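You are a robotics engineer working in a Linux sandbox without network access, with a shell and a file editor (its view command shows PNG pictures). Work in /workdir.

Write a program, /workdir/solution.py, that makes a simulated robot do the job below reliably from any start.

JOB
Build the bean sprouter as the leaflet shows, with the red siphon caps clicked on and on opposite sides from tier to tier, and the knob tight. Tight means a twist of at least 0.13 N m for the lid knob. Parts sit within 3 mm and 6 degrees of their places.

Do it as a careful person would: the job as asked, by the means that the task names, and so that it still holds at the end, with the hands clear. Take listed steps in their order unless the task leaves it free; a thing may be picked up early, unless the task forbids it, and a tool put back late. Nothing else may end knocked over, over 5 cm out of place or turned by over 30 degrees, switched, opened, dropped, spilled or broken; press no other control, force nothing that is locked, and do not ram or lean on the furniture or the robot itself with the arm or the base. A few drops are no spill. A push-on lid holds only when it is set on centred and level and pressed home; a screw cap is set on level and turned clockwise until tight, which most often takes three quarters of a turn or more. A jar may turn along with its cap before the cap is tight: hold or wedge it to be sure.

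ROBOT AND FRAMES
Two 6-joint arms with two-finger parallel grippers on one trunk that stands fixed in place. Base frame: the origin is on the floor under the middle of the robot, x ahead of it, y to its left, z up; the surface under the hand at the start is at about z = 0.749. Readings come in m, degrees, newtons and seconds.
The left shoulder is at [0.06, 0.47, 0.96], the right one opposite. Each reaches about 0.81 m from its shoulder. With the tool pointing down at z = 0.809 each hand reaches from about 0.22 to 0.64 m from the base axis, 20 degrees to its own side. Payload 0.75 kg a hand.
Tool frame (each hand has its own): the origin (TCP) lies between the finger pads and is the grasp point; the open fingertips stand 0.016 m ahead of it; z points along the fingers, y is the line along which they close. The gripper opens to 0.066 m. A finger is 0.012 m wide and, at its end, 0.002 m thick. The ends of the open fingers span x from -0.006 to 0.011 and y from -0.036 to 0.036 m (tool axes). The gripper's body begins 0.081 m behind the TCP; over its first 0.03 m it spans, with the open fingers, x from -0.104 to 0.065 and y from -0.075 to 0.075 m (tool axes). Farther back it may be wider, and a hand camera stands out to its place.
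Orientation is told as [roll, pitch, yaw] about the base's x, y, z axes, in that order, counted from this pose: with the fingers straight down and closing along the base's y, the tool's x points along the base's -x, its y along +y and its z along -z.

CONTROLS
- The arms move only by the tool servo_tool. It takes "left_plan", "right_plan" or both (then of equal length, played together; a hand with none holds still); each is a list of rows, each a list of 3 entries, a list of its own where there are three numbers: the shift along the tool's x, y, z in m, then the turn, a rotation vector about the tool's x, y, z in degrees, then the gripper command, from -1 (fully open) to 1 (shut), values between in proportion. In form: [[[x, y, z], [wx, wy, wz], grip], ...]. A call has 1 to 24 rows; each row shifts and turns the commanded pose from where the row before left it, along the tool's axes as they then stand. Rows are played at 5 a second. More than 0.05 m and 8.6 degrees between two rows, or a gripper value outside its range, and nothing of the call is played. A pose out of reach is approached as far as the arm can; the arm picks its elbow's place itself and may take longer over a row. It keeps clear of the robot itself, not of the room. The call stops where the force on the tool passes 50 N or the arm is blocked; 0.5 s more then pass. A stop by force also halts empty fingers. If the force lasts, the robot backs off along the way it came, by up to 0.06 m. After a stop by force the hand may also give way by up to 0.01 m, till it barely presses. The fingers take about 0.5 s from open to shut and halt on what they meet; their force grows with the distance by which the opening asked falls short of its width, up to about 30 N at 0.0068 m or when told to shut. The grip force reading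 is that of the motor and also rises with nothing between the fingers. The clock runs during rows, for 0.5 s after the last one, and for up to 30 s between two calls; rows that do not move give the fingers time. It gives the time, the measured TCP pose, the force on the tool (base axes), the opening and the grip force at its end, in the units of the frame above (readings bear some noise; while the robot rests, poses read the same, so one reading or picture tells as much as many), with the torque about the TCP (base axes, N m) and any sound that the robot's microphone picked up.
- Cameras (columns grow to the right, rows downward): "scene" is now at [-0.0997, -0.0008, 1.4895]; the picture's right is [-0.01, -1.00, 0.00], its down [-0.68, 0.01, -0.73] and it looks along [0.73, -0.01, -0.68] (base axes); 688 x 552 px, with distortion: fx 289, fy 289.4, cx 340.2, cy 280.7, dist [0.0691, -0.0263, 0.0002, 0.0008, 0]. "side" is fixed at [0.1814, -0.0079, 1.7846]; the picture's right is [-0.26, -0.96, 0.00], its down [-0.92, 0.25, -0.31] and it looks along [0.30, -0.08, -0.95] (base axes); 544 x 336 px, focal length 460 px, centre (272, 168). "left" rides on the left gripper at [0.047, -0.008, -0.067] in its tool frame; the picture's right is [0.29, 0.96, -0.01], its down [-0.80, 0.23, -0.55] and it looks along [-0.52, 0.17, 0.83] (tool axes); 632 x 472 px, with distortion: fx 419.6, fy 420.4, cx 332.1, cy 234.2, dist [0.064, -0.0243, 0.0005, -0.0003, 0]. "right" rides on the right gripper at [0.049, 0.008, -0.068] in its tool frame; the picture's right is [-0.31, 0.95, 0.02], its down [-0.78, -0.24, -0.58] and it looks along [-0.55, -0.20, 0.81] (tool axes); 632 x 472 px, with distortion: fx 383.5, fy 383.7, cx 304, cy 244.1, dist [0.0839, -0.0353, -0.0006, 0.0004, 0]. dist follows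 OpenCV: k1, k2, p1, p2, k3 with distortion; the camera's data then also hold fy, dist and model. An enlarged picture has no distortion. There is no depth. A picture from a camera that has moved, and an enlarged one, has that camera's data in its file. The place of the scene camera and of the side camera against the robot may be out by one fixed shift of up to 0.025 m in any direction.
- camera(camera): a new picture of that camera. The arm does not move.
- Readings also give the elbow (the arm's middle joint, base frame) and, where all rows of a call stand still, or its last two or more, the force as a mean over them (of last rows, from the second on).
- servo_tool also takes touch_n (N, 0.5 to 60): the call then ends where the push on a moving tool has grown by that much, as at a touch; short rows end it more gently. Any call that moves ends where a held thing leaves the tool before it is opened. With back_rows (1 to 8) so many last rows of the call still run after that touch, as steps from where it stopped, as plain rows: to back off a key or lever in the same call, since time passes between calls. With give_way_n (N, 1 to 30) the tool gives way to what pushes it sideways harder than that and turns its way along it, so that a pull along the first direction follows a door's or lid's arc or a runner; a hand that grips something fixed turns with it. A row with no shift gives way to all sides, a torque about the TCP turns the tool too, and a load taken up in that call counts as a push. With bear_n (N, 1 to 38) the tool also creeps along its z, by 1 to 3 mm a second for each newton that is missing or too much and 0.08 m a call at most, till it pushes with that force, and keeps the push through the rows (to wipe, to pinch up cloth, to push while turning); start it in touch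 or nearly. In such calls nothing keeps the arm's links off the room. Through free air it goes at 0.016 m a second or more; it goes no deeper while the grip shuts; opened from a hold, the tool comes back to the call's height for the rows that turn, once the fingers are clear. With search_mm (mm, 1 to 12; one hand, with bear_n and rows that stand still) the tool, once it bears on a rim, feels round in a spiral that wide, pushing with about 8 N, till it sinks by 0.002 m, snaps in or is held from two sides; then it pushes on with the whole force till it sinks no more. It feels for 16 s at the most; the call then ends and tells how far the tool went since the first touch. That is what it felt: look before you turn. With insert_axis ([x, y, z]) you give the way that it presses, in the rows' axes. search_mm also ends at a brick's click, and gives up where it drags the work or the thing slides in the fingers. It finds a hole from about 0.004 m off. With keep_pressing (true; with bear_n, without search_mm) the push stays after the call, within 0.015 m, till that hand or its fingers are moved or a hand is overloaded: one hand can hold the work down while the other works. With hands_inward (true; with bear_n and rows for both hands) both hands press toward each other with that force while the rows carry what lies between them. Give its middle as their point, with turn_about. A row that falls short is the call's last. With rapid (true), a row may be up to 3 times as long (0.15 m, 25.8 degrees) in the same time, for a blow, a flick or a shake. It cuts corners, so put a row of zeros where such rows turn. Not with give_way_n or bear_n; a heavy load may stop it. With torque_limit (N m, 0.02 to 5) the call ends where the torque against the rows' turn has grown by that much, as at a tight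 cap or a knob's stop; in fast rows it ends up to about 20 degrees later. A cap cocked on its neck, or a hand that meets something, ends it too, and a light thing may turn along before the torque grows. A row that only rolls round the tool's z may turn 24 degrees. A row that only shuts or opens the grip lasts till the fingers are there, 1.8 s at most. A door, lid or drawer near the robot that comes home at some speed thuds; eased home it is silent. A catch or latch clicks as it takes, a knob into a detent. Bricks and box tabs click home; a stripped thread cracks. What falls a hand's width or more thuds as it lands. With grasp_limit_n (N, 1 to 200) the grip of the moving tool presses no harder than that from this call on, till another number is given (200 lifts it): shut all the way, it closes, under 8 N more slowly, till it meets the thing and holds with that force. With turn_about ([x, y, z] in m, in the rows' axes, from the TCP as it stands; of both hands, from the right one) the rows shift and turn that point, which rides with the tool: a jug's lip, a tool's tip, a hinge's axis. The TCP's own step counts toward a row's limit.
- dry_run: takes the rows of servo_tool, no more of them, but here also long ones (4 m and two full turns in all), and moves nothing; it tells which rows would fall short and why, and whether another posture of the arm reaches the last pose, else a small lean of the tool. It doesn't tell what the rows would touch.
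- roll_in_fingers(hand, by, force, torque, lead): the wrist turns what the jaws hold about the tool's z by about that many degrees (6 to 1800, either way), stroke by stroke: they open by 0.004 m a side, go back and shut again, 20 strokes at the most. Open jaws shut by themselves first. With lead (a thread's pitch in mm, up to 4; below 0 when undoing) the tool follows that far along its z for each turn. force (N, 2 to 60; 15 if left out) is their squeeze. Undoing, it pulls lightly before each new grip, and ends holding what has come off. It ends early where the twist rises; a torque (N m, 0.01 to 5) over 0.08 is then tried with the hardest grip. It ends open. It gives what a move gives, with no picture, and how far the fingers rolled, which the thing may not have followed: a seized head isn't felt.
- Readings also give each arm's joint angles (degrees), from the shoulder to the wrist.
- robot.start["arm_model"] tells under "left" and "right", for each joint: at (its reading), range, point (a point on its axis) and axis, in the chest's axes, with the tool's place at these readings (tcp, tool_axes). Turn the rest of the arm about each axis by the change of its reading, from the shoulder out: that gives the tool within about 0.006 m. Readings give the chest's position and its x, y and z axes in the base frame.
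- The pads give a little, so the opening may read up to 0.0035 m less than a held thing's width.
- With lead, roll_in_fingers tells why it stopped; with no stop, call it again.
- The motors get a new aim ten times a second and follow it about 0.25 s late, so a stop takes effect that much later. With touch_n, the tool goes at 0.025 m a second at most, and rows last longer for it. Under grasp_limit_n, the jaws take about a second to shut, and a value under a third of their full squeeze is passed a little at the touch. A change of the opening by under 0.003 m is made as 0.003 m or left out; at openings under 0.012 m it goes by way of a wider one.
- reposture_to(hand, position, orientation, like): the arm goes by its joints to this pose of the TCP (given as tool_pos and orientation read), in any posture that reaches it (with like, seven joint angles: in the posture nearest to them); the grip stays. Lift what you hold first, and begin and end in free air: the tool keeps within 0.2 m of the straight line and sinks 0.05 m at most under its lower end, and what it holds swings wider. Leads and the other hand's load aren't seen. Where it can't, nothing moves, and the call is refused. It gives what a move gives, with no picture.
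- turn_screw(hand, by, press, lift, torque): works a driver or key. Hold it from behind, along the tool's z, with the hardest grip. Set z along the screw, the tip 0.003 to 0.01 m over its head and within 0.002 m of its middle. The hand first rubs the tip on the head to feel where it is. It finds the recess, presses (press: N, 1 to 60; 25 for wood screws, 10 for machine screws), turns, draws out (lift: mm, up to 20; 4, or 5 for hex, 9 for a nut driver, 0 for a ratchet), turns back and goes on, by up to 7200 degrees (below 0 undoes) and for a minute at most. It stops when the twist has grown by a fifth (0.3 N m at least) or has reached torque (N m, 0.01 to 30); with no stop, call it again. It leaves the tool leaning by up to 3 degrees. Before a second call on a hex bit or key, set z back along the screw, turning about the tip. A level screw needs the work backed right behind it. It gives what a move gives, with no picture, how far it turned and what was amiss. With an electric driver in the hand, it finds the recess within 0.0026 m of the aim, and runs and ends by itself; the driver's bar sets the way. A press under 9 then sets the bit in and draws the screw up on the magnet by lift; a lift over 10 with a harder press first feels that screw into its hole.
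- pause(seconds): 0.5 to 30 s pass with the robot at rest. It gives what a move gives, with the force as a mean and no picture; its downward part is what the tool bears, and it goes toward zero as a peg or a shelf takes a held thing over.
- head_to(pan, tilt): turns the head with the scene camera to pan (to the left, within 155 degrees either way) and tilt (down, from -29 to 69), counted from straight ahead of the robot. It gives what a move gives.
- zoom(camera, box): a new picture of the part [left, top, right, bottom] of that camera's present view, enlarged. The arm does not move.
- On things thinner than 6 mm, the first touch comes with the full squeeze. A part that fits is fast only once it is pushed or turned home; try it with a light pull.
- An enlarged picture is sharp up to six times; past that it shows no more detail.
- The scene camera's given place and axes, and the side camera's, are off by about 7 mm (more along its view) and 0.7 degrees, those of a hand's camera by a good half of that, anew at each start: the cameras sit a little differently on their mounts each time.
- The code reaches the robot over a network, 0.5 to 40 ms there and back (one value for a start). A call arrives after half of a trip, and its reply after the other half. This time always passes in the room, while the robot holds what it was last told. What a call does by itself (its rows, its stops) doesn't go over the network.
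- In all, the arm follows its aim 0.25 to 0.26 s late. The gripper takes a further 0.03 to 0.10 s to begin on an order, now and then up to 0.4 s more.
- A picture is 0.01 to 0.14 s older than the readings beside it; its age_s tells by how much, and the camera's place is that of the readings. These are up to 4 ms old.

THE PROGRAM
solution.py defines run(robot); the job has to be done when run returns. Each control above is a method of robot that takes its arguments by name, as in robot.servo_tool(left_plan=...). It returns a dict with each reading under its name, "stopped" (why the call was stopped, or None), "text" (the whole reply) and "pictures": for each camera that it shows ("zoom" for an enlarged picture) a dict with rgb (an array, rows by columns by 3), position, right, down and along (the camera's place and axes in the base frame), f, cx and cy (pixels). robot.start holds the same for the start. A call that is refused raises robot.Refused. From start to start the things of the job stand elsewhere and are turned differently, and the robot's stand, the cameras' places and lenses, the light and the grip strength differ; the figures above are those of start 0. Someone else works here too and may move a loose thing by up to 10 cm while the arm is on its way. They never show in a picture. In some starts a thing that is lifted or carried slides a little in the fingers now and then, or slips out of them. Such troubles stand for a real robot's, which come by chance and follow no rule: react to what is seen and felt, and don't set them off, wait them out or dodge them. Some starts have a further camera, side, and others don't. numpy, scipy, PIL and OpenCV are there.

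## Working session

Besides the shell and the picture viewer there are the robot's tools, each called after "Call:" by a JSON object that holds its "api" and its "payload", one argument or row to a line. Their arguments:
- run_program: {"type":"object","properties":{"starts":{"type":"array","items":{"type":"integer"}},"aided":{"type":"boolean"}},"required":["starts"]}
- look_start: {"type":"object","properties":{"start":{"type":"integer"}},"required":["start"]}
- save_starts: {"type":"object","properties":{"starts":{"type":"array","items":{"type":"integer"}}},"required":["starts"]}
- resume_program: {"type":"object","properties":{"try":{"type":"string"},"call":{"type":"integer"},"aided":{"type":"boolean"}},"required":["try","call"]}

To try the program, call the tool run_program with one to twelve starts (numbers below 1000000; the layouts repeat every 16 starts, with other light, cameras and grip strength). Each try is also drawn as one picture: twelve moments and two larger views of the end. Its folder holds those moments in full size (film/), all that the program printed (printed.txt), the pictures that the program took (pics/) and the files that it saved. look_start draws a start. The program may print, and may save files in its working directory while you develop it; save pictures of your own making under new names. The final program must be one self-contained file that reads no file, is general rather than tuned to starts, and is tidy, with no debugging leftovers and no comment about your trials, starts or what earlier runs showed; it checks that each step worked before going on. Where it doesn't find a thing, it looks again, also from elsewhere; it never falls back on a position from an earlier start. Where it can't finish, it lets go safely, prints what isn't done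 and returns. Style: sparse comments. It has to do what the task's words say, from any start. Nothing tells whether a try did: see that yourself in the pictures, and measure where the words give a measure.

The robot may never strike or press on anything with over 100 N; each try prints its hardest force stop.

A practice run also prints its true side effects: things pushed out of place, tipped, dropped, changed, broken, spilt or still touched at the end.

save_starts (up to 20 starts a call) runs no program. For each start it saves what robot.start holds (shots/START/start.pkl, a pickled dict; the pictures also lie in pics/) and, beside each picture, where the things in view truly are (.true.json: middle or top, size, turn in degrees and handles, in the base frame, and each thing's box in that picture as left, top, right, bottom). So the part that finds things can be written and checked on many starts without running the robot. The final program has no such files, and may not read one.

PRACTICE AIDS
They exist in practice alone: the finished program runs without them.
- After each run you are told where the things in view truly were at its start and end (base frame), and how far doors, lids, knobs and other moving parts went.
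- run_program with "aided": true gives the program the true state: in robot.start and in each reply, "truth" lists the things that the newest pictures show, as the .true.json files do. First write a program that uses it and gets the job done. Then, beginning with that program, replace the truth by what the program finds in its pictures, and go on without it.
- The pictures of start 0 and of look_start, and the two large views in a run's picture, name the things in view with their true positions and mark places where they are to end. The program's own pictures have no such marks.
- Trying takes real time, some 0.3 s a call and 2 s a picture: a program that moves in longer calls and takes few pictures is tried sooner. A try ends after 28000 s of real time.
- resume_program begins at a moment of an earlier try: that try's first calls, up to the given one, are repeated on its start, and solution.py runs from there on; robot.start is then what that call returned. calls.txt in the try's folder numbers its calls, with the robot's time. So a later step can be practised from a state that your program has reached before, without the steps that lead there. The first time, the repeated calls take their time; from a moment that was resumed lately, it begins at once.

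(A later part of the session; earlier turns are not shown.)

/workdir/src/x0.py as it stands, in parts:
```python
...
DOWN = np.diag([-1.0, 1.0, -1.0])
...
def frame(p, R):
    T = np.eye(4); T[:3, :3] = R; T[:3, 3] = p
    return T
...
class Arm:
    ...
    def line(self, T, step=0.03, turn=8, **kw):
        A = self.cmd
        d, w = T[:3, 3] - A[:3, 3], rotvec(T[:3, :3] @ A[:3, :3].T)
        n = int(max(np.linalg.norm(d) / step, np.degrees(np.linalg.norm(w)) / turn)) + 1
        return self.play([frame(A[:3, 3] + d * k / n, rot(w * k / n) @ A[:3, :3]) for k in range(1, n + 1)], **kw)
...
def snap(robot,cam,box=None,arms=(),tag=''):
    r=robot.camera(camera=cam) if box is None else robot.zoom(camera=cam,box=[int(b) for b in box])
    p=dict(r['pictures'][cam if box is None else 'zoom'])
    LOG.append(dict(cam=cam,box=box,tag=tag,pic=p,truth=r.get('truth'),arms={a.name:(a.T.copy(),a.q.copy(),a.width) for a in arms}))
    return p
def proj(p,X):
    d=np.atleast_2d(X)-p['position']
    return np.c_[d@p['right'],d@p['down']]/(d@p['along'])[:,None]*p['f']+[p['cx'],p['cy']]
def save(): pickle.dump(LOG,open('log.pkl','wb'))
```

Call:
{"api": "run_program", "payload": {
  "starts": [0],
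  "aided": true
}}

```text
start 0: the program ran to its end; ended at 194 s after 200 calls; force stops 0; side effects: none; picture: runs/008_start0/film.png
truly, at the start (base frame, m): sprouter basin middle [0.501, -0.119, 0.772], turned 106.0 degrees; seed tray middle [0.527, 0.276, 0.788], turned 31.0 degrees; seed divider middle [0.575, -0.252, 0.781], turned 95.0 degrees; seed tray middle [0.521, 0.121, 0.788], turned 91.0 degrees; seed divider middle [0.572, -0.319, 0.781], turned 103.0 degrees; seed tray middle [0.392, 0.121, 0.788], turned 176.0 degrees; seed divider middle [0.594, -0.377, 0.781], turned -128.0 degrees; water tank middle [0.445, -0.449, 0.789], turned -90.0 degrees; sprouter lid middle [0.371, 0.252, 0.783], turned -100.0 degrees; siphon cap middle [0.363, -0.284, 0.778], turned 17.0 degrees; siphon cap middle [0.392, -0.323, 0.778], turned -41.0 degrees; siphon cap middle [0.425, -0.274, 0.778], turned -115.0 degrees; siphon cap middle [0.437, -0.325, 0.778], turned 171.0 degrees; lid knob middle [0.562, -0.429, 0.778], turned 116.0 degrees; fittings board middle [0.507, -0.362, 0.763], turned -77.0 degrees; seed tray board middle [0.455, 0.195, 0.758], turned -96.0 degrees
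truly, at the end (base frame, m): sprouter basin middle [0.501, -0.119, 0.772], turned 106.0 degrees; seed tray middle [0.527, 0.276, 0.788], turned 31.0 degrees; seed divider middle [0.575, -0.252, 0.781], turned 95.0 degrees; seed tray middle [0.521, 0.121, 0.788], turned 91.0 degrees; seed divider middle [0.572, -0.319, 0.781], turned 103.0 degrees; seed tray middle [0.392, 0.121, 0.788], turned 176.0 degrees; seed divider middle [0.594, -0.377, 0.781], turned -128.0 degrees; water tank middle [0.445, -0.449, 0.789], turned -90.0 degrees; sprouter lid middle [0.371, 0.252, 0.783], turned -100.0 degrees; siphon cap middle [0.363, -0.284, 0.778], turned 17.0 degrees; siphon cap middle [0.392, -0.323, 0.778], turned -41.0 degrees; siphon cap middle [0.425, -0.274, 0.778], turned -115.0 degrees; siphon cap middle [0.437, -0.325, 0.778], turned 171.0 degrees; lid knob middle [0.562, -0.429, 0.778], turned 116.0 degrees; seed tray board middle [0.455, 0.195, 0.758], turned -96.0 degrees; fittings board middle [0.507, -0.362, 0.763], turned -77.0 degrees
4.6 -4.6 -4.6 -4.6 -4.6 -4.6 -4.6 -4.6 -4.6 -4.6 -4.6]
 [-1.8 -1.8 -1.8 -1.8 -1.8 -1.8 -1.8 -1.8 -1.8 -1.8 -1.8 -1.8 -1.8 -1.8 -1.8]]
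tiny rows
 [[-2.9 -2.9 -2.9 -2.9 -2.9 -2.9 -2.9 -2.9 -3.0 -3.0 -3.0 -3.0 -3.0 -3.0 -3.0 -3.0 -3.0 -3.0 -3.0 -3.0 -3.0 -3.0 -3.0 -3.0 -3.0 -3.0 -3.0 -3.0 -3.0 -3.0]
 [-4.6 -4.6 -4.6 -4.6 -4.6 -4.6 -4.6 -4.6 -4.3 -4.3 -4.3 -4.3 -4.3 -4.3 -4.3 -4.3 -4.3 -4.3 -4.3 -4.3 -4.3 -4.3 -4.3 -4.3 -4.3 -4.3 -4.3 -4.3 -4.3 -4.3]
 [-1.8 -1.8 -1.8 -1.8 -1.8 -1.8 -1.8 -1.8 -1.8 -1.8 -1.8 -1.8 -1.8 -1.8 -1.8 -1.8 -1.8 -1.8 -1.8 -1.8 -1.8 -1.8 -1.8 -1.8 -1.8 -1.8 -1.8 -1.8 -1.8 -1.8]]
roll wiggle
 [[-1.2 -0.7 -0.7 -0.7 -0.7 -0.7 -0.7 -0.7 -0.7 -0.7 -0.7 -0.7 -0.7 -0.7 -0.7 -0.7 -0.7 -0.7 -0.7 -0.7 -0.7 -0.7 -0.7 -0.7 -0.7 -0.7 -0.7 -0.7 -0.7 -0.7]
 [-3.5 -3.5 -3.5 -3.5 -3.5 -3.5 -3.5 -3.5 -3.5 -3.5 -3.5 -3.5 -3.5 -3.5 -3.5 -3.5 -3.5 -3.5 -3.5 -3.5 -3.5 -3.5 -3.5 -3.5 -3.5 -3.5 -3.5 -3.0 -3.0 -3.0]
 [-0.2  0.4  0.4  0.4  0.4  0.4  0.4  0.4  0.4  0.4  0.4  0.4  0.4  0.4  0.4  0.4  0.4  0.4  0.4  0.4  0.4  0.4  0.4  0.4  0.4  0.4  0.4  0.8  0.8  0.8]]
repeat descents
 [[ 1.8  1.7  1.6  2.5  0.9  1.8  1.0  2.8  1.3  1.9  2.9  1.6  1.9  1.3  2.2]
 [-3.1 -3.0 -3.0 -3.1 -3.0 -3.1 -2.9 -2.9 -2.8 -3.1 -3.3 -3.0 -2.9 -3.0 -3.1]
 [ 4.7  0.3 -0.4  0.0 -2.0 -1.1 -2.1 -1.0 -1.5 -1.8 -1.5 -3.5 -2.9 -3.5 -3.8]]
stepped descent
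 [[ -6.8  -5.7  -5.7  -5.1  -4.0  -3.3  -2.5  -2.0  -0.7  -0.6   0.1   0.9   1.3   1.7   1.7   1.5   2.4   2.9   2.4   2.4   2.6   2.6   2.7   3.1   3.0   2.7   2.0   2.4   2.6   2.8   2.0]
 [ -3.4  -4.4  -4.4  -4.6  -5.0  -5.2  -5.5  -5.6  -5.5  -5.1  -5.1  -5.1  -5.1  -5.0  -4.5  -4.7  -4.4  -4.3  -3.3  -3.4  -3.2  -3.4  -3.2  -3.3  -3.0  -3.1  -3.0  -2.9  -3.3  -2.9  -3.2]
 [ 18.6  19.6  19.6  19.7  19.9  19.8  19.6  19.5  18.8  17.8  17.6  17.0  16.5  16.1  14.7  14.1  13.8  12.9  11.1   8.6   6.5   4.9   2.6   1.8  -0.5  -2.7  -5.3  -7.1  -9.1 -10.7 -12.8]]
stepped descent
 [[ -6.4  -6.3  -5.9  -5.2  -4.3  -3.6  -2.6  -1.7  -1.1  -0.5  -1.2  -1.0  -0.7  -0.3   0.4   1.1   1.7   1.8   2.3   1.8   1.7   2.2   1.6   1.9   1.3   1.3   1.8   1.9   1.9   1.7   1.8]
 [ -2.7  -2.8  -3.0  -3.6  -4.0  -4.3  -4.5  -4.9  -4.6  -3.9  -4.2  -4.2  -3.8  -3.9  -3.5  -3.5  -3.3  -3.5  -3.5  -3.5  -3.5  -3.3  -3.4  -3.6  -3.6  -3.7  -3.3  -3.6  -3.4  -3.5  -3.6]
 [ 18.9  19.1  19.1  19.2  18.9  19.2  19.1  18.9  17.5  15.9  14.5  14.2  13.6  12.8  12.3  12.3  12.4  11.5  11.1  10.0   7.9   5.6   3.3   2.0   0.3  -2.1  -4.0  -6.6  -9.0 -11.5 -13.4]]
```

```bash
cd /workdir; head -12 runs/008_start0/printed.txt
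```

```text
zero rows
 [[-3.0 -3.0 -3.0 -3.0 -3.0 -3.0 -3.0 -3.0 -3.0 -3.0 -3.0 -2.9 -2.9 -2.9 -2.9 -2.9 -2.9 -2.9 -2.9 -2.9 -2.9 -2.9 -2.9 -2.9 -2.9 -2.9 -2.9 -2.9 -2.9 -2.9]
 [-4.6 -4.6 -4.6 -4.6 -4.6 -4.6 -4.6 -4.6 -4.6 -4.6 -4.6 -4.6 -4.6 -4.6 -4.6 -4.6 -4.6 -4.6 -4.6 -4.6 -4.6 -4.6 -4.6 -4.6 -4.6 -4.6 -4.6 -4.6 -4.6 -4.6]
 [-1.9 -1.9 -1.9 -1.9 -1.8 -1.8 -1.8 -1.8 -1.8 -1.8 -1.8 -1.8 -1.8 -1.8 -1.8 -1.8 -1.8 -1.8 -1.8 -1.8 -1.8 -1.8 -1.8 -1.8 -1.8 -1.8 -1.8 -1.8 -1.8 -1.8]]
pause
 [[-2.9 -2.9 -2.9 -2.9 -2.9 -2.9 -2.9 -2.9 -2.9 -2.9 -2.9 -2.9 -2.9 -2.9 -2.9]
 [-4.6 -4.6 -4.6 -4.6 -4.6 -4.6 -4.6 -4.6 -4.6 -4.6 -4.6 -4.6 -4.6 -4.6 -4.6]
 [-1.8 -1.8 -1.8 -1.8 -1.8 -1.8 -1.8 -1.8 -1.8 -1.8 -1.8 -1.8 -1.8 -1.8 -1.8]]
tiny rows
 [[-2.9 -2.9 -2.9 -2.9 -2.9 -2.9 -2.9 -2.9 -3.0 -3.0 -3.0 -3.0 -3.0 -3.0 -3.0 -3.0 -3.0 -3.0 -3.0 -3.0 -3.0 -3.0 -3.0 -3.0 -3.0 -3.0 -3.0 -3.0 -3.0 -3.0]
 [-4.6 -4.6 -4.6 -4.6 -4.6 -4.6 -4.6 -4.6 -4.3 -4.3 -4.3 -4.3 -4.3 -4.3 -4.3 -4.3 -4.3 -4.3 -4.3 -4.3 -4.3 -4.3 -4.3 -4.3 -4.3 -4.3 -4.3 -4.3 -4.3 -4.3]
 [-1.8 -1.8 -1.8 -1.8 -1.8 -1.8 -1.8 -1.8 -1.8 -1.8 -1.8 -1.8 -1.8 -1.8 -1.8 -1.8 -1.8 -1.8 -1.8 -1.8 -1.8 -1.8 -1.8 -1.8 -1.8 -1.8 -1.8 -1.8 -1.8 -1.8]]
```

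```bash
cd /workdir
cat > src/e4.py <<'E'
def run(robot):
    L,R=Arm(robot,'left'),Arm(robot,'right'); A=(L,R)
    robot.head_to(pan=0,tilt=52)
    L.line(frame((0.27,0.52,1.05),DOWN),step=.045); R.line(frame((0.27,-0.52,1.05),DOWN),step=.045)
    sc=snap(robot,'scene',None,A)
    for y in(.41,-.02,-.45):
        u,v=proj(sc,[.405,y,.78])[0]; w=688*sc['f']/1200
        snap(robot,'scene',[u-w/2,v-w*.4,u+w/2,v+w*.4],A)
    save()
E
cat src/x0.py src/e4.py > solution.py
```

```text
(no output)
```

Call:
{"api": "run_program", "payload": {
  "starts": [17,18,19,20,21,23,24,25,26,27,29,31],
  "aided": true
}}

```text
start 17: the program ran to its end; ended at 6 s after 7 calls; force stops 0; side effects: none; picture: runs/009_start17/film.png
truly, at the start (base frame, m): sprouter basin middle [0.448, -0.24, 0.77], turned 1.0 degrees; seed tray middle [0.418, 0.076, 0.789], turned -33.0 degrees; seed divider middle [0.512, -0.352, 0.779], turned -94.0 degrees; seed tray middle [0.43, 0.224, 0.789], turned -61.0 degrees; seed divider middle [0.527, -0.397, 0.779], turned 76.0 degrees; seed tray middle [0.596, 0.183, 0.789], turned -34.0 degrees; seed divider middle [0.509, -0.449, 0.779], turned 77.0 degrees; water tank middle [0.583, 0.03, 0.789], turned -104.0 degrees; sprouter lid middle [0.418, -0.5, 0.782], turned 159.0 degrees; siphon cap middle [0.324, -0.363, 0.777], turned -21.0 degrees; siphon cap middle [0.363, -0.391, 0.777], turned 33.0 degrees; siphon cap middle [0.387, -0.356, 0.777], turned 151.0 degrees; siphon cap middle [0.411, -0.393, 0.777], turned -73.0 degrees; lid knob middle [0.496, -0.532, 0.777], turned -26.0 degrees; fittings board middle [0.458, -0.45, 0.762], turned -84.0 degrees; seed tray board middle [0.511, 0.134, 0.759], turned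 -98.0 degrees
truly, at the end (base frame, m): sprouter basin middle [0.448, -0.24, 0.77], turned 1.0 degrees; seed tray middle [0.418, 0.076, 0.789], turned -33.0 degrees; seed divider middle [0.512, -0.352, 0.779], turned -94.0 degrees; seed tray middle [0.43, 0.224, 0.789], turned -61.0 degrees; seed divider middle [0.527, -0.397, 0.779], turned 76.0 degrees; seed tray middle [0.596, 0.183, 0.789], turned -34.0 degrees; seed divider middle [0.509, -0.449, 0.779], turned 77.0 degrees; water tank middle [0.583, 0.03, 0.789], turned -104.0 degrees; sprouter lid middle [0.418, -0.5, 0.782], turned 159.0 degrees; siphon cap middle [0.324, -0.363, 0.777], turned -21.0 degrees; siphon cap middle [0.363, -0.391, 0.777], turned 33.0 degrees; siphon cap middle [0.387, -0.356, 0.777], turned 151.0 degrees; siphon cap middle [0.411, -0.393, 0.777], turned -73.0 degrees; lid knob middle [0.496, -0.532, 0.777], turned -26.0 degrees; kitchen scale tare button middle [0.437, 0.459, 0.767], slid to -0.0 (shut 0.0, open 0.002); fittings board middle [0.458, -0.45, 0.762], turned -84.0 degrees
truly, parts that move: kitchen scale tare button slides from 0 (shut) to 2 (open) mm: -0 at the start, -0 to -0 on the way, -0 at the end

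start 18: the program ran to its end; ended at 6 s after 7 calls; force stops 0; side effects: none; picture: runs/009_start18/film.png
truly, at the start (base frame, m): sprouter basin middle [0.426, -0.062, 0.765], turned 164.0 degrees; seed tray middle [0.333, 0.175, 0.783], turned 70.0 degrees; seed divider middle [0.475, -0.224, 0.775], turned 86.0 degrees; seed tray middle [0.477, 0.322, 0.783], turned 158.0 degrees; seed divider middle [0.447, -0.279, 0.775], turned -52.0 degrees; seed tray middle [0.325, 0.323, 0.783], turned 98.0 degrees; seed divider middle [0.456, -0.353, 0.775], turned 89.0 degrees; water tank middle [0.485, 0.185, 0.783], turned -18.0 degrees; sprouter lid middle [0.326, -0.364, 0.778], turned 75.0 degrees; siphon cap middle [0.302, -0.17, 0.772], turned -86.0 degrees; siphon cap middle [0.288, -0.255, 0.772], turned -53.0 degrees; siphon cap middle [0.352, -0.178, 0.772], turned 95.0 degrees; siphon cap middle [0.37, -0.222, 0.772], turned -52.0 degrees; lid knob middle [0.46, -0.402, 0.772], turned 78.0 degrees; fittings board middle [0.395, -0.3, 0.756], turned -94.0 degrees; seed tray board middle [0.409, 0.248, 0.751], turned -97.0 degrees
truly, at the end (base frame, m): sprouter basin middle [0.426, -0.062, 0.765], turned 164.0 degrees; seed tray middle [0.333, 0.175, 0.783], turned 70.0 degrees; seed divider middle [0.475, -0.224, 0.775], turned 86.0 degrees; seed tray middle [0.477, 0.322, 0.783], turned 158.0 degrees; seed divider middle [0.447, -0.279, 0.775], turned -52.0 degrees; seed tray middle [0.325, 0.323, 0.783], turned 98.0 degrees; seed divider middle [0.456, -0.353, 0.775], turned 89.0 degrees; water tank middle [0.485, 0.185, 0.783], turned -18.0 degrees; sprouter lid middle [0.326, -0.364, 0.778], turned 75.0 degrees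; siphon cap middle [0.302, -0.17, 0.772], turned -86.0 degrees; siphon cap middle [0.288, -0.255, 0.772], turned -53.0 degrees; siphon cap middle [0.352, -0.178, 0.772], turned 95.0 degrees; siphon cap middle [0.37, -0.222, 0.772], turned -52.0 degrees; lid knob middle [0.46, -0.402, 0.772], turned 78.0 degrees; kitchen scale tare button middle [0.332, 0.543, 0.76], slid to -0.0 (shut 0.0, open 0.002); kitchen scale middle [0.42, 0.594, 0.75], turned -92.0 degrees
truly, parts that move: kitchen scale tare button slides from 0 (shut) to 2 (open) mm: -0 at the start, -0 to -0 on the way, -0 at the end

start 19: the program ran to its end; ended at 6 s after 7 calls; force stops 0; side effects: none; picture: runs/009_start19/film.png
truly, at the start (base frame, m): sprouter basin middle [0.507, -0.047, 0.764], turned -14.0 degrees; seed tray middle [0.531, 0.324, 0.782], turned 38.0 degrees; seed divider middle [0.514, -0.258, 0.773], turned 103.0 degrees; seed tray middle [0.377, 0.33, 0.782], turned 169.0 degrees; seed divider middle [0.503, -0.302, 0.773], turned 116.0 degrees; seed tray middle [0.499, 0.175, 0.782], turned 76.0 degrees; seed divider middle [0.493, -0.335, 0.773], turned 99.0 degrees; water tank middle [0.369, 0.197, 0.782], turned -9.0 degrees; sprouter lid middle [0.328, -0.394, 0.775], turned -86.0 degrees; siphon cap middle [0.346, -0.21, 0.77], turned -83.0 degrees; siphon cap middle [0.311, -0.289, 0.77], turned 73.0 degrees; siphon cap middle [0.384, -0.205, 0.77], turned -58.0 degrees; siphon cap middle [0.385, -0.256, 0.77], turned -119.0 degrees; lid knob middle [0.475, -0.433, 0.77], turned -171.0 degrees; seed tray board middle [0.447, 0.265, 0.751], turned -98.0 degrees; fittings board middle [0.425, -0.331, 0.755], turned -95.0 degrees
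truly, at the end (base frame, m): sprouter basin middle [0.507, -0.047, 0.764], turned -14.0 degrees; seed tray middle [0.531, 0.324, 0.782], turned 38.0 degrees; seed divider middle [0.514, -0.258, 0.773], turned 103.0 degrees; seed tray middle [0.377, 0.33, 0.782], turned 169.0 degrees; seed divider middle [0.503, -0.302, 0.773], turned 116.0 degrees; seed tray middle [0.499, 0.175, 0.782], turned 76.0 degrees; seed divider middle [0.493, -0.335, 0.773], turned 99.0 degrees; water tank middle [0.369, 0.197, 0.782], turned -9.0 degrees; sprouter lid middle [0.328, -0.394, 0.775], turned -86.0 degrees; siphon cap middle [0.346, -0.21, 0.77], turned -83.0 degrees; siphon cap middle [0.311, -0.289, 0.77], turned 73.0 degrees; siphon cap middle [0.384, -0.205, 0.77], turned -58.0 degrees; siphon cap middle [0.385, -0.256, 0.77], turned -119.0 degrees; lid knob middle [0.475, -0.433, 0.77], turned -171.0 degrees; kitchen scale tare button middle [0.37, 0.549, 0.76], slid to -0.0 (shut 0.0, open 0.002); kitchen scale middle [0.458, 0.601, 0.75], turned -92.0 degrees
truly, parts that move: kitchen scale tare button slides from 0 (shut) to 2 (open) mm: -0 at the start, -0 to -0 on the way, -0 at the end

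start 20: the program ran to its end; ended at 6 s after 7 calls; force stops 0; side effects: none; picture: runs/009_start20/film.png
truly, at the start (base frame, m): sprouter basin middle [0.505, -0.048, 0.774], turned -168.0 degrees; seed tray middle [0.39, 0.106, 0.791], turned 87.0 degrees; seed divider middle [0.531, -0.341, 0.784], turned -67.0 degrees; seed tray middle [0.374, 0.268, 0.791], turned 18.0 degrees; seed divider middle [0.555, -0.391, 0.784], turned -48.0 degrees; seed tray middle [0.513, 0.293, 0.791], turned -87.0 degrees; seed divider middle [0.548, -0.457, 0.784], turned 95.0 degrees; water tank middle [0.529, 0.125, 0.791], turned 3.0 degrees; sprouter lid middle [0.413, -0.494, 0.787], turned 134.0 degrees; siphon cap middle [0.36, -0.342, 0.781], turned -126.0 degrees; siphon cap middle [0.336, -0.367, 0.781], turned -38.0 degrees; siphon cap middle [0.419, -0.304, 0.781], turned 131.0 degrees; siphon cap middle [0.418, -0.353, 0.781], turned -59.0 degrees; lid knob middle [0.521, -0.526, 0.781], turned 77.0 degrees; seed tray board middle [0.459, 0.201, 0.759], turned -84.0 degrees; fittings board middle [0.478, -0.427, 0.764], turned -86.0 degrees
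truly, at the end (base frame, m): sprouter basin middle [0.505, -0.048, 0.774], turned -168.0 degrees; seed tray middle [0.39, 0.106, 0.791], turned 87.0 degrees; seed divider middle [0.531, -0.341, 0.784], turned -67.0 degrees; seed tray middle [0.374, 0.268, 0.791], turned 18.0 degrees; seed divider middle [0.555, -0.391, 0.784], turned -48.0 degrees; seed tray middle [0.513, 0.293, 0.791], turned -87.0 degrees; seed divider middle [0.548, -0.457, 0.784], turned 95.0 degrees; water tank middle [0.529, 0.125, 0.791], turned 3.0 degrees; sprouter lid middle [0.413, -0.494, 0.787], turned 134.0 degrees; siphon cap middle [0.36, -0.342, 0.781], turned -126.0 degrees; siphon cap middle [0.336, -0.367, 0.781], turned -38.0 degrees; siphon cap middle [0.419, -0.304, 0.781], turned 131.0 degrees; siphon cap middle [0.418, -0.353, 0.781], turned -59.0 degrees; lid knob middle [0.521, -0.526, 0.781], turned 77.0 degrees; kitchen scale tare button middle [0.369, 0.493, 0.767], slid to -0.0 (shut 0.0, open 0.002); kitchen scale middle [0.455, 0.549, 0.757], turned -89.0 degrees
truly, parts that move: kitchen scale tare button slides from 0 (shut) to 2 (open) mm: -0 at the start, -0 to -0 on the way, -0 at the end

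start 21: the program ran to its end; ended at 6 s after 7 calls; force stops 0; side effects: none; picture: runs/009_start21/film.png
truly, at the start (base frame, m): sprouter basin middle [0.523, -0.116, 0.772], turned 44.0 degrees; seed tray middle [0.363, 0.111, 0.789], turned 105.0 degrees; seed divider middle [0.573, -0.301, 0.782], turned 99.0 degrees; seed tray middle [0.344, 0.245, 0.789], turned -160.0 degrees; seed divider middle [0.579, -0.338, 0.782], turned 109.0 degrees; seed tray middle [0.515, 0.132, 0.789], turned 3.0 degrees; seed divider middle [0.578, -0.407, 0.782], turned -115.0 degrees; water tank middle [0.494, 0.289, 0.789], turned -160.0 degrees; sprouter lid middle [0.419, -0.428, 0.785], turned 70.0 degrees; siphon cap middle [0.367, -0.262, 0.779], turned -34.0 degrees; siphon cap middle [0.362, -0.315, 0.779], turned 10.0 degrees; siphon cap middle [0.424, -0.277, 0.779], turned -91.0 degrees; siphon cap middle [0.43, -0.333, 0.779], turned -1.0 degrees; lid knob middle [0.566, -0.446, 0.779], turned 84.0 degrees; fittings board middle [0.493, -0.377, 0.762], turned -85.0 degrees; seed tray board middle [0.427, 0.197, 0.757], turned -84.0 degrees
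truly, at the end (base frame, m): sprouter basin middle [0.523, -0.116, 0.772], turned 44.0 degrees; seed tray middle [0.363, 0.111, 0.789], turned 105.0 degrees; seed divider middle [0.573, -0.301, 0.782], turned 99.0 degrees; seed tray middle [0.344, 0.245, 0.789], turned -160.0 degrees; seed divider middle [0.579, -0.338, 0.782], turned 109.0 degrees; seed tray middle [0.515, 0.132, 0.789], turned 3.0 degrees; seed divider middle [0.578, -0.407, 0.782], turned -115.0 degrees; water tank middle [0.494, 0.289, 0.789], turned -160.0 degrees; sprouter lid middle [0.419, -0.428, 0.785], turned 70.0 degrees; siphon cap middle [0.367, -0.262, 0.779], turned -34.0 degrees; siphon cap middle [0.362, -0.315, 0.779], turned 10.0 degrees; siphon cap middle [0.424, -0.277, 0.779], turned -91.0 degrees; siphon cap middle [0.43, -0.333, 0.779], turned -1.0 degrees; lid knob middle [0.566, -0.446, 0.779], turned 84.0 degrees; kitchen scale tare button middle [0.318, 0.494, 0.765], slid to -0.0 (shut 0.0, open 0.002); kitchen scale middle [0.398, 0.558, 0.755], turned -84.0 degrees
truly, parts that move: kitchen scale tare button slides from 0 (shut) to 2 (open) mm: -0 at the start, -0 to -0 on the way, -0 at the end

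start 23: the program ran to its end; ended at 6 s after 7 calls; force stops 0; side effects: none; picture: runs/009_start23/film.png
truly, at the start (base frame, m): sprouter basin middle [0.483, -0.13, 0.764], turned -23.0 degrees; seed tray middle [0.555, 0.225, 0.781], turned 27.0 degrees; seed divider middle [0.505, -0.275, 0.773], turned -56.0 degrees; seed tray middle [0.391, 0.1, 0.781], turned 73.0 degrees; seed divider middle [0.494, -0.326, 0.773], turned 89.0 degrees; seed tray middle [0.517, 0.047, 0.781], turned 68.0 degrees; seed divider middle [0.493, -0.376, 0.773], turned 110.0 degrees; water tank middle [0.39, 0.243, 0.781], turned -90.0 degrees; sprouter lid middle [0.343, -0.402, 0.776], turned 164.0 degrees; siphon cap middle [0.3, -0.258, 0.771], turned 46.0 degrees; siphon cap middle [0.299, -0.301, 0.771], turned 135.0 degrees; siphon cap middle [0.36, -0.266, 0.771], turned 85.0 degrees; siphon cap middle [0.375, -0.322, 0.771], turned -137.0 degrees; lid knob middle [0.497, -0.415, 0.771], turned -139.0 degrees; seed tray board middle [0.471, 0.151, 0.751], turned -95.0 degrees; fittings board middle [0.423, -0.351, 0.755], turned -91.0 degrees
truly, at the end (base frame, m): sprouter basin middle [0.483, -0.13, 0.764], turned -23.0 degrees; seed tray middle [0.555, 0.225, 0.781], turned 27.0 degrees; seed divider middle [0.505, -0.275, 0.773], turned -56.0 degrees; seed tray middle [0.391, 0.1, 0.781], turned 73.0 degrees; seed divider middle [0.494, -0.326, 0.773], turned 89.0 degrees; seed tray middle [0.517, 0.047, 0.781], turned 68.0 degrees; seed divider middle [0.493, -0.376, 0.773], turned 110.0 degrees; water tank middle [0.39, 0.243, 0.781], turned -90.0 degrees; sprouter lid middle [0.343, -0.402, 0.776], turned 164.0 degrees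; siphon cap middle [0.3, -0.258, 0.771], turned 46.0 degrees; siphon cap middle [0.299, -0.301, 0.771], turned 135.0 degrees; siphon cap middle [0.36, -0.266, 0.771], turned 85.0 degrees; siphon cap middle [0.375, -0.322, 0.771], turned -137.0 degrees; lid knob middle [0.497, -0.415, 0.771], turned -139.0 degrees; kitchen scale tare button middle [0.403, 0.511, 0.76], slid to -0.0 (shut 0.0, open 0.002); kitchen scale middle [0.492, 0.561, 0.75], turned -94.0 degrees
truly, parts that move: kitchen scale tare button slides from 0 (shut) to 2 (open) mm: -0 at the start, -0 to -0 on the way, -0 at the end

start 24: the program ran to its end; ended at 6 s after 7 calls; force stops 0; side effects: none; picture: runs/009_start24/film.png
truly, at the start (base frame, m): sprouter basin middle [0.531, 0.053, 0.782], turned 104.0 degrees; seed tray middle [0.386, 0.336, 0.801], turned 97.0 degrees; seed divider middle [0.587, -0.273, 0.792], turned -62.0 degrees; seed tray middle [0.557, 0.351, 0.801], turned -160.0 degrees; seed divider middle [0.605, -0.317, 0.792], turned 106.0 degrees; seed tray middle [0.584, 0.199, 0.801], turned 96.0 degrees; seed divider middle [0.587, -0.374, 0.792], turned -76.0 degrees; water tank middle [0.431, 0.183, 0.801], turned 9.0 degrees; sprouter lid middle [0.416, -0.393, 0.795], turned -63.0 degrees; siphon cap middle [0.444, -0.212, 0.789], turned -12.0 degrees; siphon cap middle [0.427, -0.284, 0.789], turned -132.0 degrees; siphon cap middle [0.481, -0.216, 0.789], turned 102.0 degrees; siphon cap middle [0.467, -0.296, 0.789], turned -162.0 degrees; lid knob middle [0.556, -0.433, 0.789], turned -58.0 degrees; seed tray board middle [0.487, 0.268, 0.768], turned -84.0 degrees; fittings board middle [0.526, -0.34, 0.773], turned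 -94.0 degrees
truly, at the end (base frame, m): sprouter basin middle [0.531, 0.053, 0.782], turned 104.0 degrees; seed tray middle [0.386, 0.336, 0.801], turned 97.0 degrees; seed divider middle [0.587, -0.273, 0.792], turned -62.0 degrees; seed tray middle [0.557, 0.351, 0.801], turned -160.0 degrees; seed divider middle [0.605, -0.317, 0.792], turned 106.0 degrees; seed tray middle [0.584, 0.199, 0.801], turned 96.0 degrees; seed divider middle [0.587, -0.374, 0.792], turned -76.0 degrees; water tank middle [0.431, 0.183, 0.801], turned 9.0 degrees; sprouter lid middle [0.416, -0.393, 0.795], turned -63.0 degrees; siphon cap middle [0.444, -0.212, 0.789], turned -12.0 degrees; siphon cap middle [0.427, -0.284, 0.789], turned -132.0 degrees; siphon cap middle [0.481, -0.216, 0.789], turned 102.0 degrees; siphon cap middle [0.467, -0.296, 0.789], turned -162.0 degrees; lid knob middle [0.556, -0.433, 0.789], turned -58.0 degrees; kitchen scale tare button middle [0.392, 0.532, 0.776], slid to -0.0 (shut 0.0, open 0.002); kitchen scale middle [0.475, 0.593, 0.766], turned -86.0 degrees
truly, parts that move: kitchen scale tare button slides from 0 (shut) to 2 (open) mm: -0 at the start, -0 to -0 on the way, -0 at the end

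start 25: the program ran to its end; ended at 6 s after 7 calls; force stops 0; side effects: none; picture: runs/009_start25/film.png
truly, at the start (base frame, m): sprouter basin middle [0.469, -0.155, 0.777], turned -163.0 degrees; seed tray middle [0.515, 0.222, 0.795], turned 166.0 degrees; seed divider middle [0.543, -0.307, 0.787], turned 112.0 degrees; seed tray middle [0.387, 0.234, 0.795], turned -112.0 degrees; seed divider middle [0.513, -0.372, 0.787], turned 123.0 degrees; seed tray middle [0.515, 0.082, 0.795], turned -56.0 degrees; seed divider middle [0.55, -0.404, 0.787], turned 112.0 degrees; water tank middle [0.379, -0.457, 0.794], turned -129.0 degrees; sprouter lid middle [0.371, 0.085, 0.79], turned 93.0 degrees; siphon cap middle [0.335, -0.311, 0.784], turned -55.0 degrees; siphon cap middle [0.369, -0.357, 0.784], turned -11.0 degrees; siphon cap middle [0.405, -0.31, 0.784], turned 82.0 degrees; siphon cap middle [0.4, -0.339, 0.784], turned -21.0 degrees; lid knob middle [0.521, -0.493, 0.784], turned 59.0 degrees; seed tray board middle [0.451, 0.163, 0.764], turned -99.0 degrees; fittings board middle [0.46, -0.405, 0.769], turned -83.0 degrees
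truly, at the end (base frame, m): sprouter basin middle [0.469, -0.155, 0.777], turned -163.0 degrees; seed tray middle [0.515, 0.222, 0.795], turned 166.0 degrees; seed divider middle [0.543, -0.307, 0.787], turned 112.0 degrees; seed tray middle [0.387, 0.234, 0.795], turned -112.0 degrees; seed divider middle [0.513, -0.372, 0.787], turned 123.0 degrees; seed tray middle [0.515, 0.082, 0.795], turned -56.0 degrees; seed divider middle [0.55, -0.404, 0.787], turned 112.0 degrees; water tank middle [0.379, -0.457, 0.794], turned -129.0 degrees; sprouter lid middle [0.371, 0.085, 0.79], turned 93.0 degrees; siphon cap middle [0.335, -0.311, 0.784], turned -55.0 degrees; siphon cap middle [0.369, -0.357, 0.784], turned -11.0 degrees; siphon cap middle [0.405, -0.31, 0.784], turned 82.0 degrees; siphon cap middle [0.4, -0.339, 0.784], turned -21.0 degrees; lid knob middle [0.521, -0.493, 0.784], turned 59.0 degrees; kitchen scale tare button middle [0.351, 0.463, 0.773], slid to -0.0 (shut 0.0, open 0.002); kitchen scale middle [0.437, 0.518, 0.763], turned -90.0 degrees
truly, parts that move: kitchen scale tare button slides from 0 (shut) to 2 (open) mm: -0 at the start, -0 to -0 on the way, -0 at the end

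start 26: the program ran to its end; ended at 6 s after 7 calls; force stops 0; side effects: none; picture: runs/009_start26/film.png
truly, at the start (base frame, m): sprouter basin middle [0.398, 0.054, 0.773], turned 128.0 degrees; seed tray middle [0.303, -0.273, 0.79], turned -179.0 degrees; seed divider middle [0.412, -0.14, 0.782], turned 109.0 degrees; seed tray middle [0.314, 0.391, 0.792], turned 165.0 degrees; seed divider middle [0.435, -0.198, 0.782], turned 87.0 degrees; seed tray middle [0.471, 0.334, 0.792], turned -100.0 degrees; seed divider middle [0.438, -0.237, 0.782], turned 61.0 degrees; water tank middle [0.417, 0.215, 0.792], turned 176.0 degrees; sprouter lid middle [0.297, 0.239, 0.787], turned 86.0 degrees; siphon cap middle [0.268, -0.108, 0.779], turned 35.0 degrees; siphon cap middle [0.252, -0.189, 0.779], turned -89.0 degrees; siphon cap middle [0.304, -0.138, 0.779], turned -60.0 degrees; siphon cap middle [0.306, -0.191, 0.779], turned 130.0 degrees; lid knob middle [0.4, -0.29, 0.779], turned -168.0 degrees; fittings board middle [0.356, -0.214, 0.764], turned -89.0 degrees; seed tray board middle [0.38, 0.293, 0.761], turned -100.0 degrees
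truly, at the end (base frame, m): sprouter basin middle [0.398, 0.054, 0.773], turned 128.0 degrees; seed tray middle [0.303, -0.273, 0.79], turned -179.0 degrees; seed divider middle [0.412, -0.14, 0.782], turned 109.0 degrees; seed tray middle [0.314, 0.391, 0.792], turned 165.0 degrees; seed divider middle [0.435, -0.198, 0.782], turned 87.0 degrees; seed tray middle [0.471, 0.334, 0.792], turned -100.0 degrees; seed divider middle [0.438, -0.237, 0.782], turned 61.0 degrees; water tank middle [0.417, 0.215, 0.792], turned 176.0 degrees; sprouter lid middle [0.297, 0.239, 0.787], turned 86.0 degrees; siphon cap middle [0.268, -0.108, 0.779], turned 35.0 degrees; siphon cap middle [0.252, -0.189, 0.779], turned -89.0 degrees; siphon cap middle [0.304, -0.138, 0.779], turned -60.0 degrees; siphon cap middle [0.306, -0.191, 0.779], turned 130.0 degrees; lid knob middle [0.4, -0.29, 0.779], turned -168.0 degrees; kitchen scale tare button middle [0.253, 0.634, 0.769], slid to -0.0 (shut 0.0, open 0.002); porridge oats box middle [0.508, -0.603, 0.861], turned -28.0 degrees
truly, parts that move: kitchen scale tare button slides from 0 (shut) to 2 (open) mm: -0 at the start, -0 to -0 on the way, -0 at the end

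start 27: the program ran to its end; ended at 6 s after 7 calls; force stops 0; side effects: none; picture: runs/009_start27/film.png
truly, at the start (base frame, m): sprouter basin middle [0.461, 0.086, 0.769], turned 45.0 degrees; seed tray middle [0.356, 0.299, 0.785], turned -72.0 degrees; seed divider middle [0.464, -0.182, 0.779], turned -119.0 degrees; seed tray middle [0.357, 0.468, 0.785], turned 4.0 degrees; seed divider middle [0.483, -0.238, 0.779], turned -117.0 degrees; seed tray middle [0.5, 0.297, 0.785], turned 172.0 degrees; seed divider middle [0.491, -0.293, 0.779], turned 74.0 degrees; water tank middle [0.485, 0.434, 0.785], turned 88.0 degrees; sprouter lid middle [0.335, -0.341, 0.781], turned 104.0 degrees; siphon cap middle [0.315, -0.175, 0.776], turned -7.0 degrees; siphon cap middle [0.314, -0.205, 0.776], turned 3.0 degrees; siphon cap middle [0.379, -0.159, 0.776], turned -169.0 degrees; siphon cap middle [0.373, -0.232, 0.776], turned 156.0 degrees; lid knob middle [0.501, -0.35, 0.776], turned -15.0 degrees; fittings board middle [0.415, -0.271, 0.76], turned -89.0 degrees; sprouter leaflet middle [0.733, 0.021, 0.877], turned -82.0 degrees
truly, at the end (base frame, m): sprouter basin middle [0.461, 0.086, 0.769], turned 45.0 degrees; seed tray middle [0.356, 0.299, 0.785], turned -72.0 degrees; seed divider middle [0.464, -0.182, 0.779], turned -119.0 degrees; seed tray middle [0.357, 0.468, 0.785], turned 4.0 degrees; seed divider middle [0.483, -0.238, 0.779], turned -117.0 degrees; seed tray middle [0.5, 0.297, 0.785], turned 172.0 degrees; seed divider middle [0.491, -0.293, 0.779], turned 74.0 degrees; water tank middle [0.485, 0.434, 0.785], turned 88.0 degrees; sprouter lid middle [0.335, -0.341, 0.781], turned 104.0 degrees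; siphon cap middle [0.315, -0.175, 0.776], turned -7.0 degrees; siphon cap middle [0.314, -0.205, 0.776], turned 3.0 degrees; siphon cap middle [0.379, -0.159, 0.776], turned -169.0 degrees; siphon cap middle [0.373, -0.232, 0.776], turned 156.0 degrees; lid knob middle [0.501, -0.35, 0.776], turned -15.0 degrees; kitchen scale tare button middle [0.321, 0.594, 0.764], slid to -0.0 (shut 0.0, open 0.002); kitchen scale middle [0.406, 0.651, 0.753], turned -89.0 degrees
truly, parts that move: kitchen scale tare button slides from 0 (shut) to 2 (open) mm: -0 at the start, -0 to -0 on the way, -0 at the end

start 29: the program ran to its end; ended at 6 s after 7 calls; force stops 0; side effects: none; picture: runs/009_start29/film.png
truly, at the start (base frame, m): sprouter basin middle [0.43, -0.012, 0.777], turned 89.0 degrees; seed tray middle [0.478, 0.388, 0.794], turned -15.0 degrees; seed divider middle [0.451, -0.216, 0.786], turned 155.0 degrees; seed tray middle [0.307, 0.383, 0.794], turned 167.0 degrees; seed divider middle [0.48, -0.286, 0.786], turned 106.0 degrees; seed tray middle [0.468, 0.251, 0.794], turned 89.0 degrees; seed divider middle [0.475, -0.343, 0.786], turned -106.0 degrees; water tank middle [0.354, -0.392, 0.794], turned 89.0 degrees; sprouter lid middle [0.335, 0.241, 0.789], turned 17.0 degrees; siphon cap middle [0.295, -0.209, 0.784], turned -142.0 degrees; siphon cap middle [0.327, -0.266, 0.784], turned 137.0 degrees; siphon cap middle [0.348, -0.234, 0.784], turned 24.0 degrees; siphon cap middle [0.354, -0.28, 0.784], turned 101.0 degrees; lid knob middle [0.47, -0.388, 0.784], turned -112.0 degrees; fittings board middle [0.412, -0.31, 0.768], turned -81.0 degrees; seed tray board middle [0.406, 0.31, 0.764], turned -90.0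 degrees
truly, at the end (base frame, m): sprouter basin middle [0.43, -0.012, 0.777], turned 89.0 degrees; seed tray middle [0.478, 0.388, 0.794], turned -15.0 degrees; seed divider middle [0.451, -0.216, 0.786], turned 155.0 degrees; seed tray middle [0.307, 0.383, 0.794], turned 167.0 degrees; seed divider middle [0.48, -0.286, 0.786], turned 106.0 degrees; seed tray middle [0.468, 0.251, 0.794], turned 89.0 degrees; seed divider middle [0.475, -0.343, 0.786], turned -106.0 degrees; water tank middle [0.354, -0.392, 0.794], turned 89.0 degrees; sprouter lid middle [0.335, 0.241, 0.789], turned 17.0 degrees; siphon cap middle [0.295, -0.209, 0.784], turned -142.0 degrees; siphon cap middle [0.327, -0.266, 0.784], turned 137.0 degrees; siphon cap middle [0.348, -0.234, 0.784], turned 24.0 degrees; siphon cap middle [0.354, -0.28, 0.784], turned 101.0 degrees; lid knob middle [0.47, -0.388, 0.784], turned -112.0 degrees; kitchen scale tare button middle [0.278, 0.593, 0.773], slid to -0.0 (shut 0.0, open 0.002); kitchen scale middle [0.361, 0.652, 0.763], turned -87.0 degrees
truly, parts that move: kitchen scale tare button slides from 0 (shut) to 2 (open) mm: -0 at the start, -0 to -0 on the way, -0 at the end

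start 31: the program ran to its end; ended at 6 s after 7 calls; force stops 0; side effects: none; picture: runs/009_start31/film.png
truly, at the start (base frame, m): sprouter basin middle [0.454, -0.054, 0.777], turned 9.0 degrees; seed tray middle [0.385, 0.127, 0.796], turned 90.0 degrees; seed divider middle [0.503, -0.175, 0.786], turned 64.0 degrees; seed tray middle [0.356, 0.273, 0.796], turned -163.0 degrees; seed divider middle [0.524, -0.224, 0.786], turned 97.0 degrees; seed tray middle [0.502, 0.293, 0.796], turned 160.0 degrees; seed divider middle [0.53, -0.272, 0.786], turned 83.0 degrees; water tank middle [0.516, 0.149, 0.796], turned -156.0 degrees; sprouter lid middle [0.383, -0.322, 0.788], turned 177.0 degrees; siphon cap middle [0.356, -0.163, 0.783], turned 156.0 degrees; siphon cap middle [0.357, -0.232, 0.783], turned 128.0 degrees; siphon cap middle [0.403, -0.142, 0.783], turned -70.0 degrees; siphon cap middle [0.413, -0.201, 0.783], turned 159.0 degrees; lid knob middle [0.498, -0.342, 0.783], turned -89.0 degrees; fittings board middle [0.458, -0.259, 0.768], turned -83.0 degrees; seed tray board middle [0.44, 0.218, 0.765], turned -79.0 degrees
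truly, at the end (base frame, m): sprouter basin middle [0.454, -0.054, 0.777], turned 9.0 degrees; seed tray middle [0.385, 0.127, 0.796], turned 90.0 degrees; seed divider middle [0.503, -0.175, 0.786], turned 64.0 degrees; seed tray middle [0.356, 0.273, 0.796], turned -163.0 degrees; seed divider middle [0.524, -0.224, 0.786], turned 97.0 degrees; seed tray middle [0.502, 0.293, 0.796], turned 160.0 degrees; seed divider middle [0.53, -0.272, 0.786], turned 83.0 degrees; water tank middle [0.516, 0.149, 0.796], turned -156.0 degrees; sprouter lid middle [0.383, -0.322, 0.788], turned 177.0 degrees; siphon cap middle [0.356, -0.163, 0.783], turned 156.0 degrees; siphon cap middle [0.357, -0.232, 0.783], turned 128.0 degrees; siphon cap middle [0.403, -0.142, 0.783], turned -70.0 degrees; siphon cap middle [0.413, -0.201, 0.783], turned 159.0 degrees; lid knob middle [0.498, -0.342, 0.783], turned -89.0 degrees; kitchen scale tare button middle [0.347, 0.591, 0.773], slid to -0.0 (shut 0.0, open 0.002); kitchen scale middle [0.432, 0.648, 0.763], turned -89.0 degrees
truly, parts that move: kitchen scale tare button slides from 0 (shut) to 2 (open) mm: -0 at the start, -0 to -0 on the way, -0 at the end
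```

```bash
cd /workdir; ls runs | tail -12 | tr '\n' ' '; ls -l --time-style=full-iso runs/009*/log.pkl | cut -c25-
```

```text
009_start17 009_start18 009_start19 009_start20 009_start21 009_start23 009_start24 009_start25 009_start26 009_start27 009_start29 009_start31  4545939 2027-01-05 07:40:55.187082684 +0000 runs/009_start17/log.pkl
 4545935 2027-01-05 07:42:09.468916538 +0000 runs/009_start18/log.pkl
 4545935 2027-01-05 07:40:55.579082700 +0000 runs/009_start19/log.pkl
 4545935 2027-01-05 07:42:08.875085792 +0000 runs/009_start20/log.pkl
 4545935 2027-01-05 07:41:29.067084113 +0000 runs/009_start21/log.pkl
 4545935 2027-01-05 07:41:32.211475249 +0000 runs/009_start23/log.pkl
 4545935 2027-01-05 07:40:56.941556102 +0000 runs/009_start24/log.pkl
 4545935 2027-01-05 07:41:32.276634546 +0000 runs/009_start25/log.pkl
 4545951 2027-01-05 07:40:55.999082718 +0000 runs/009_start26/log.pkl
 4545935 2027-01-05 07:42:04.723085617 +0000 runs/009_start27/log.pkl
 4545935 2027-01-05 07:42:07.447085731 +0000 runs/009_start29/log.pkl
 4545935 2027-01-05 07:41:31.865085741 +0000 runs/009_start31/log.pkl
```

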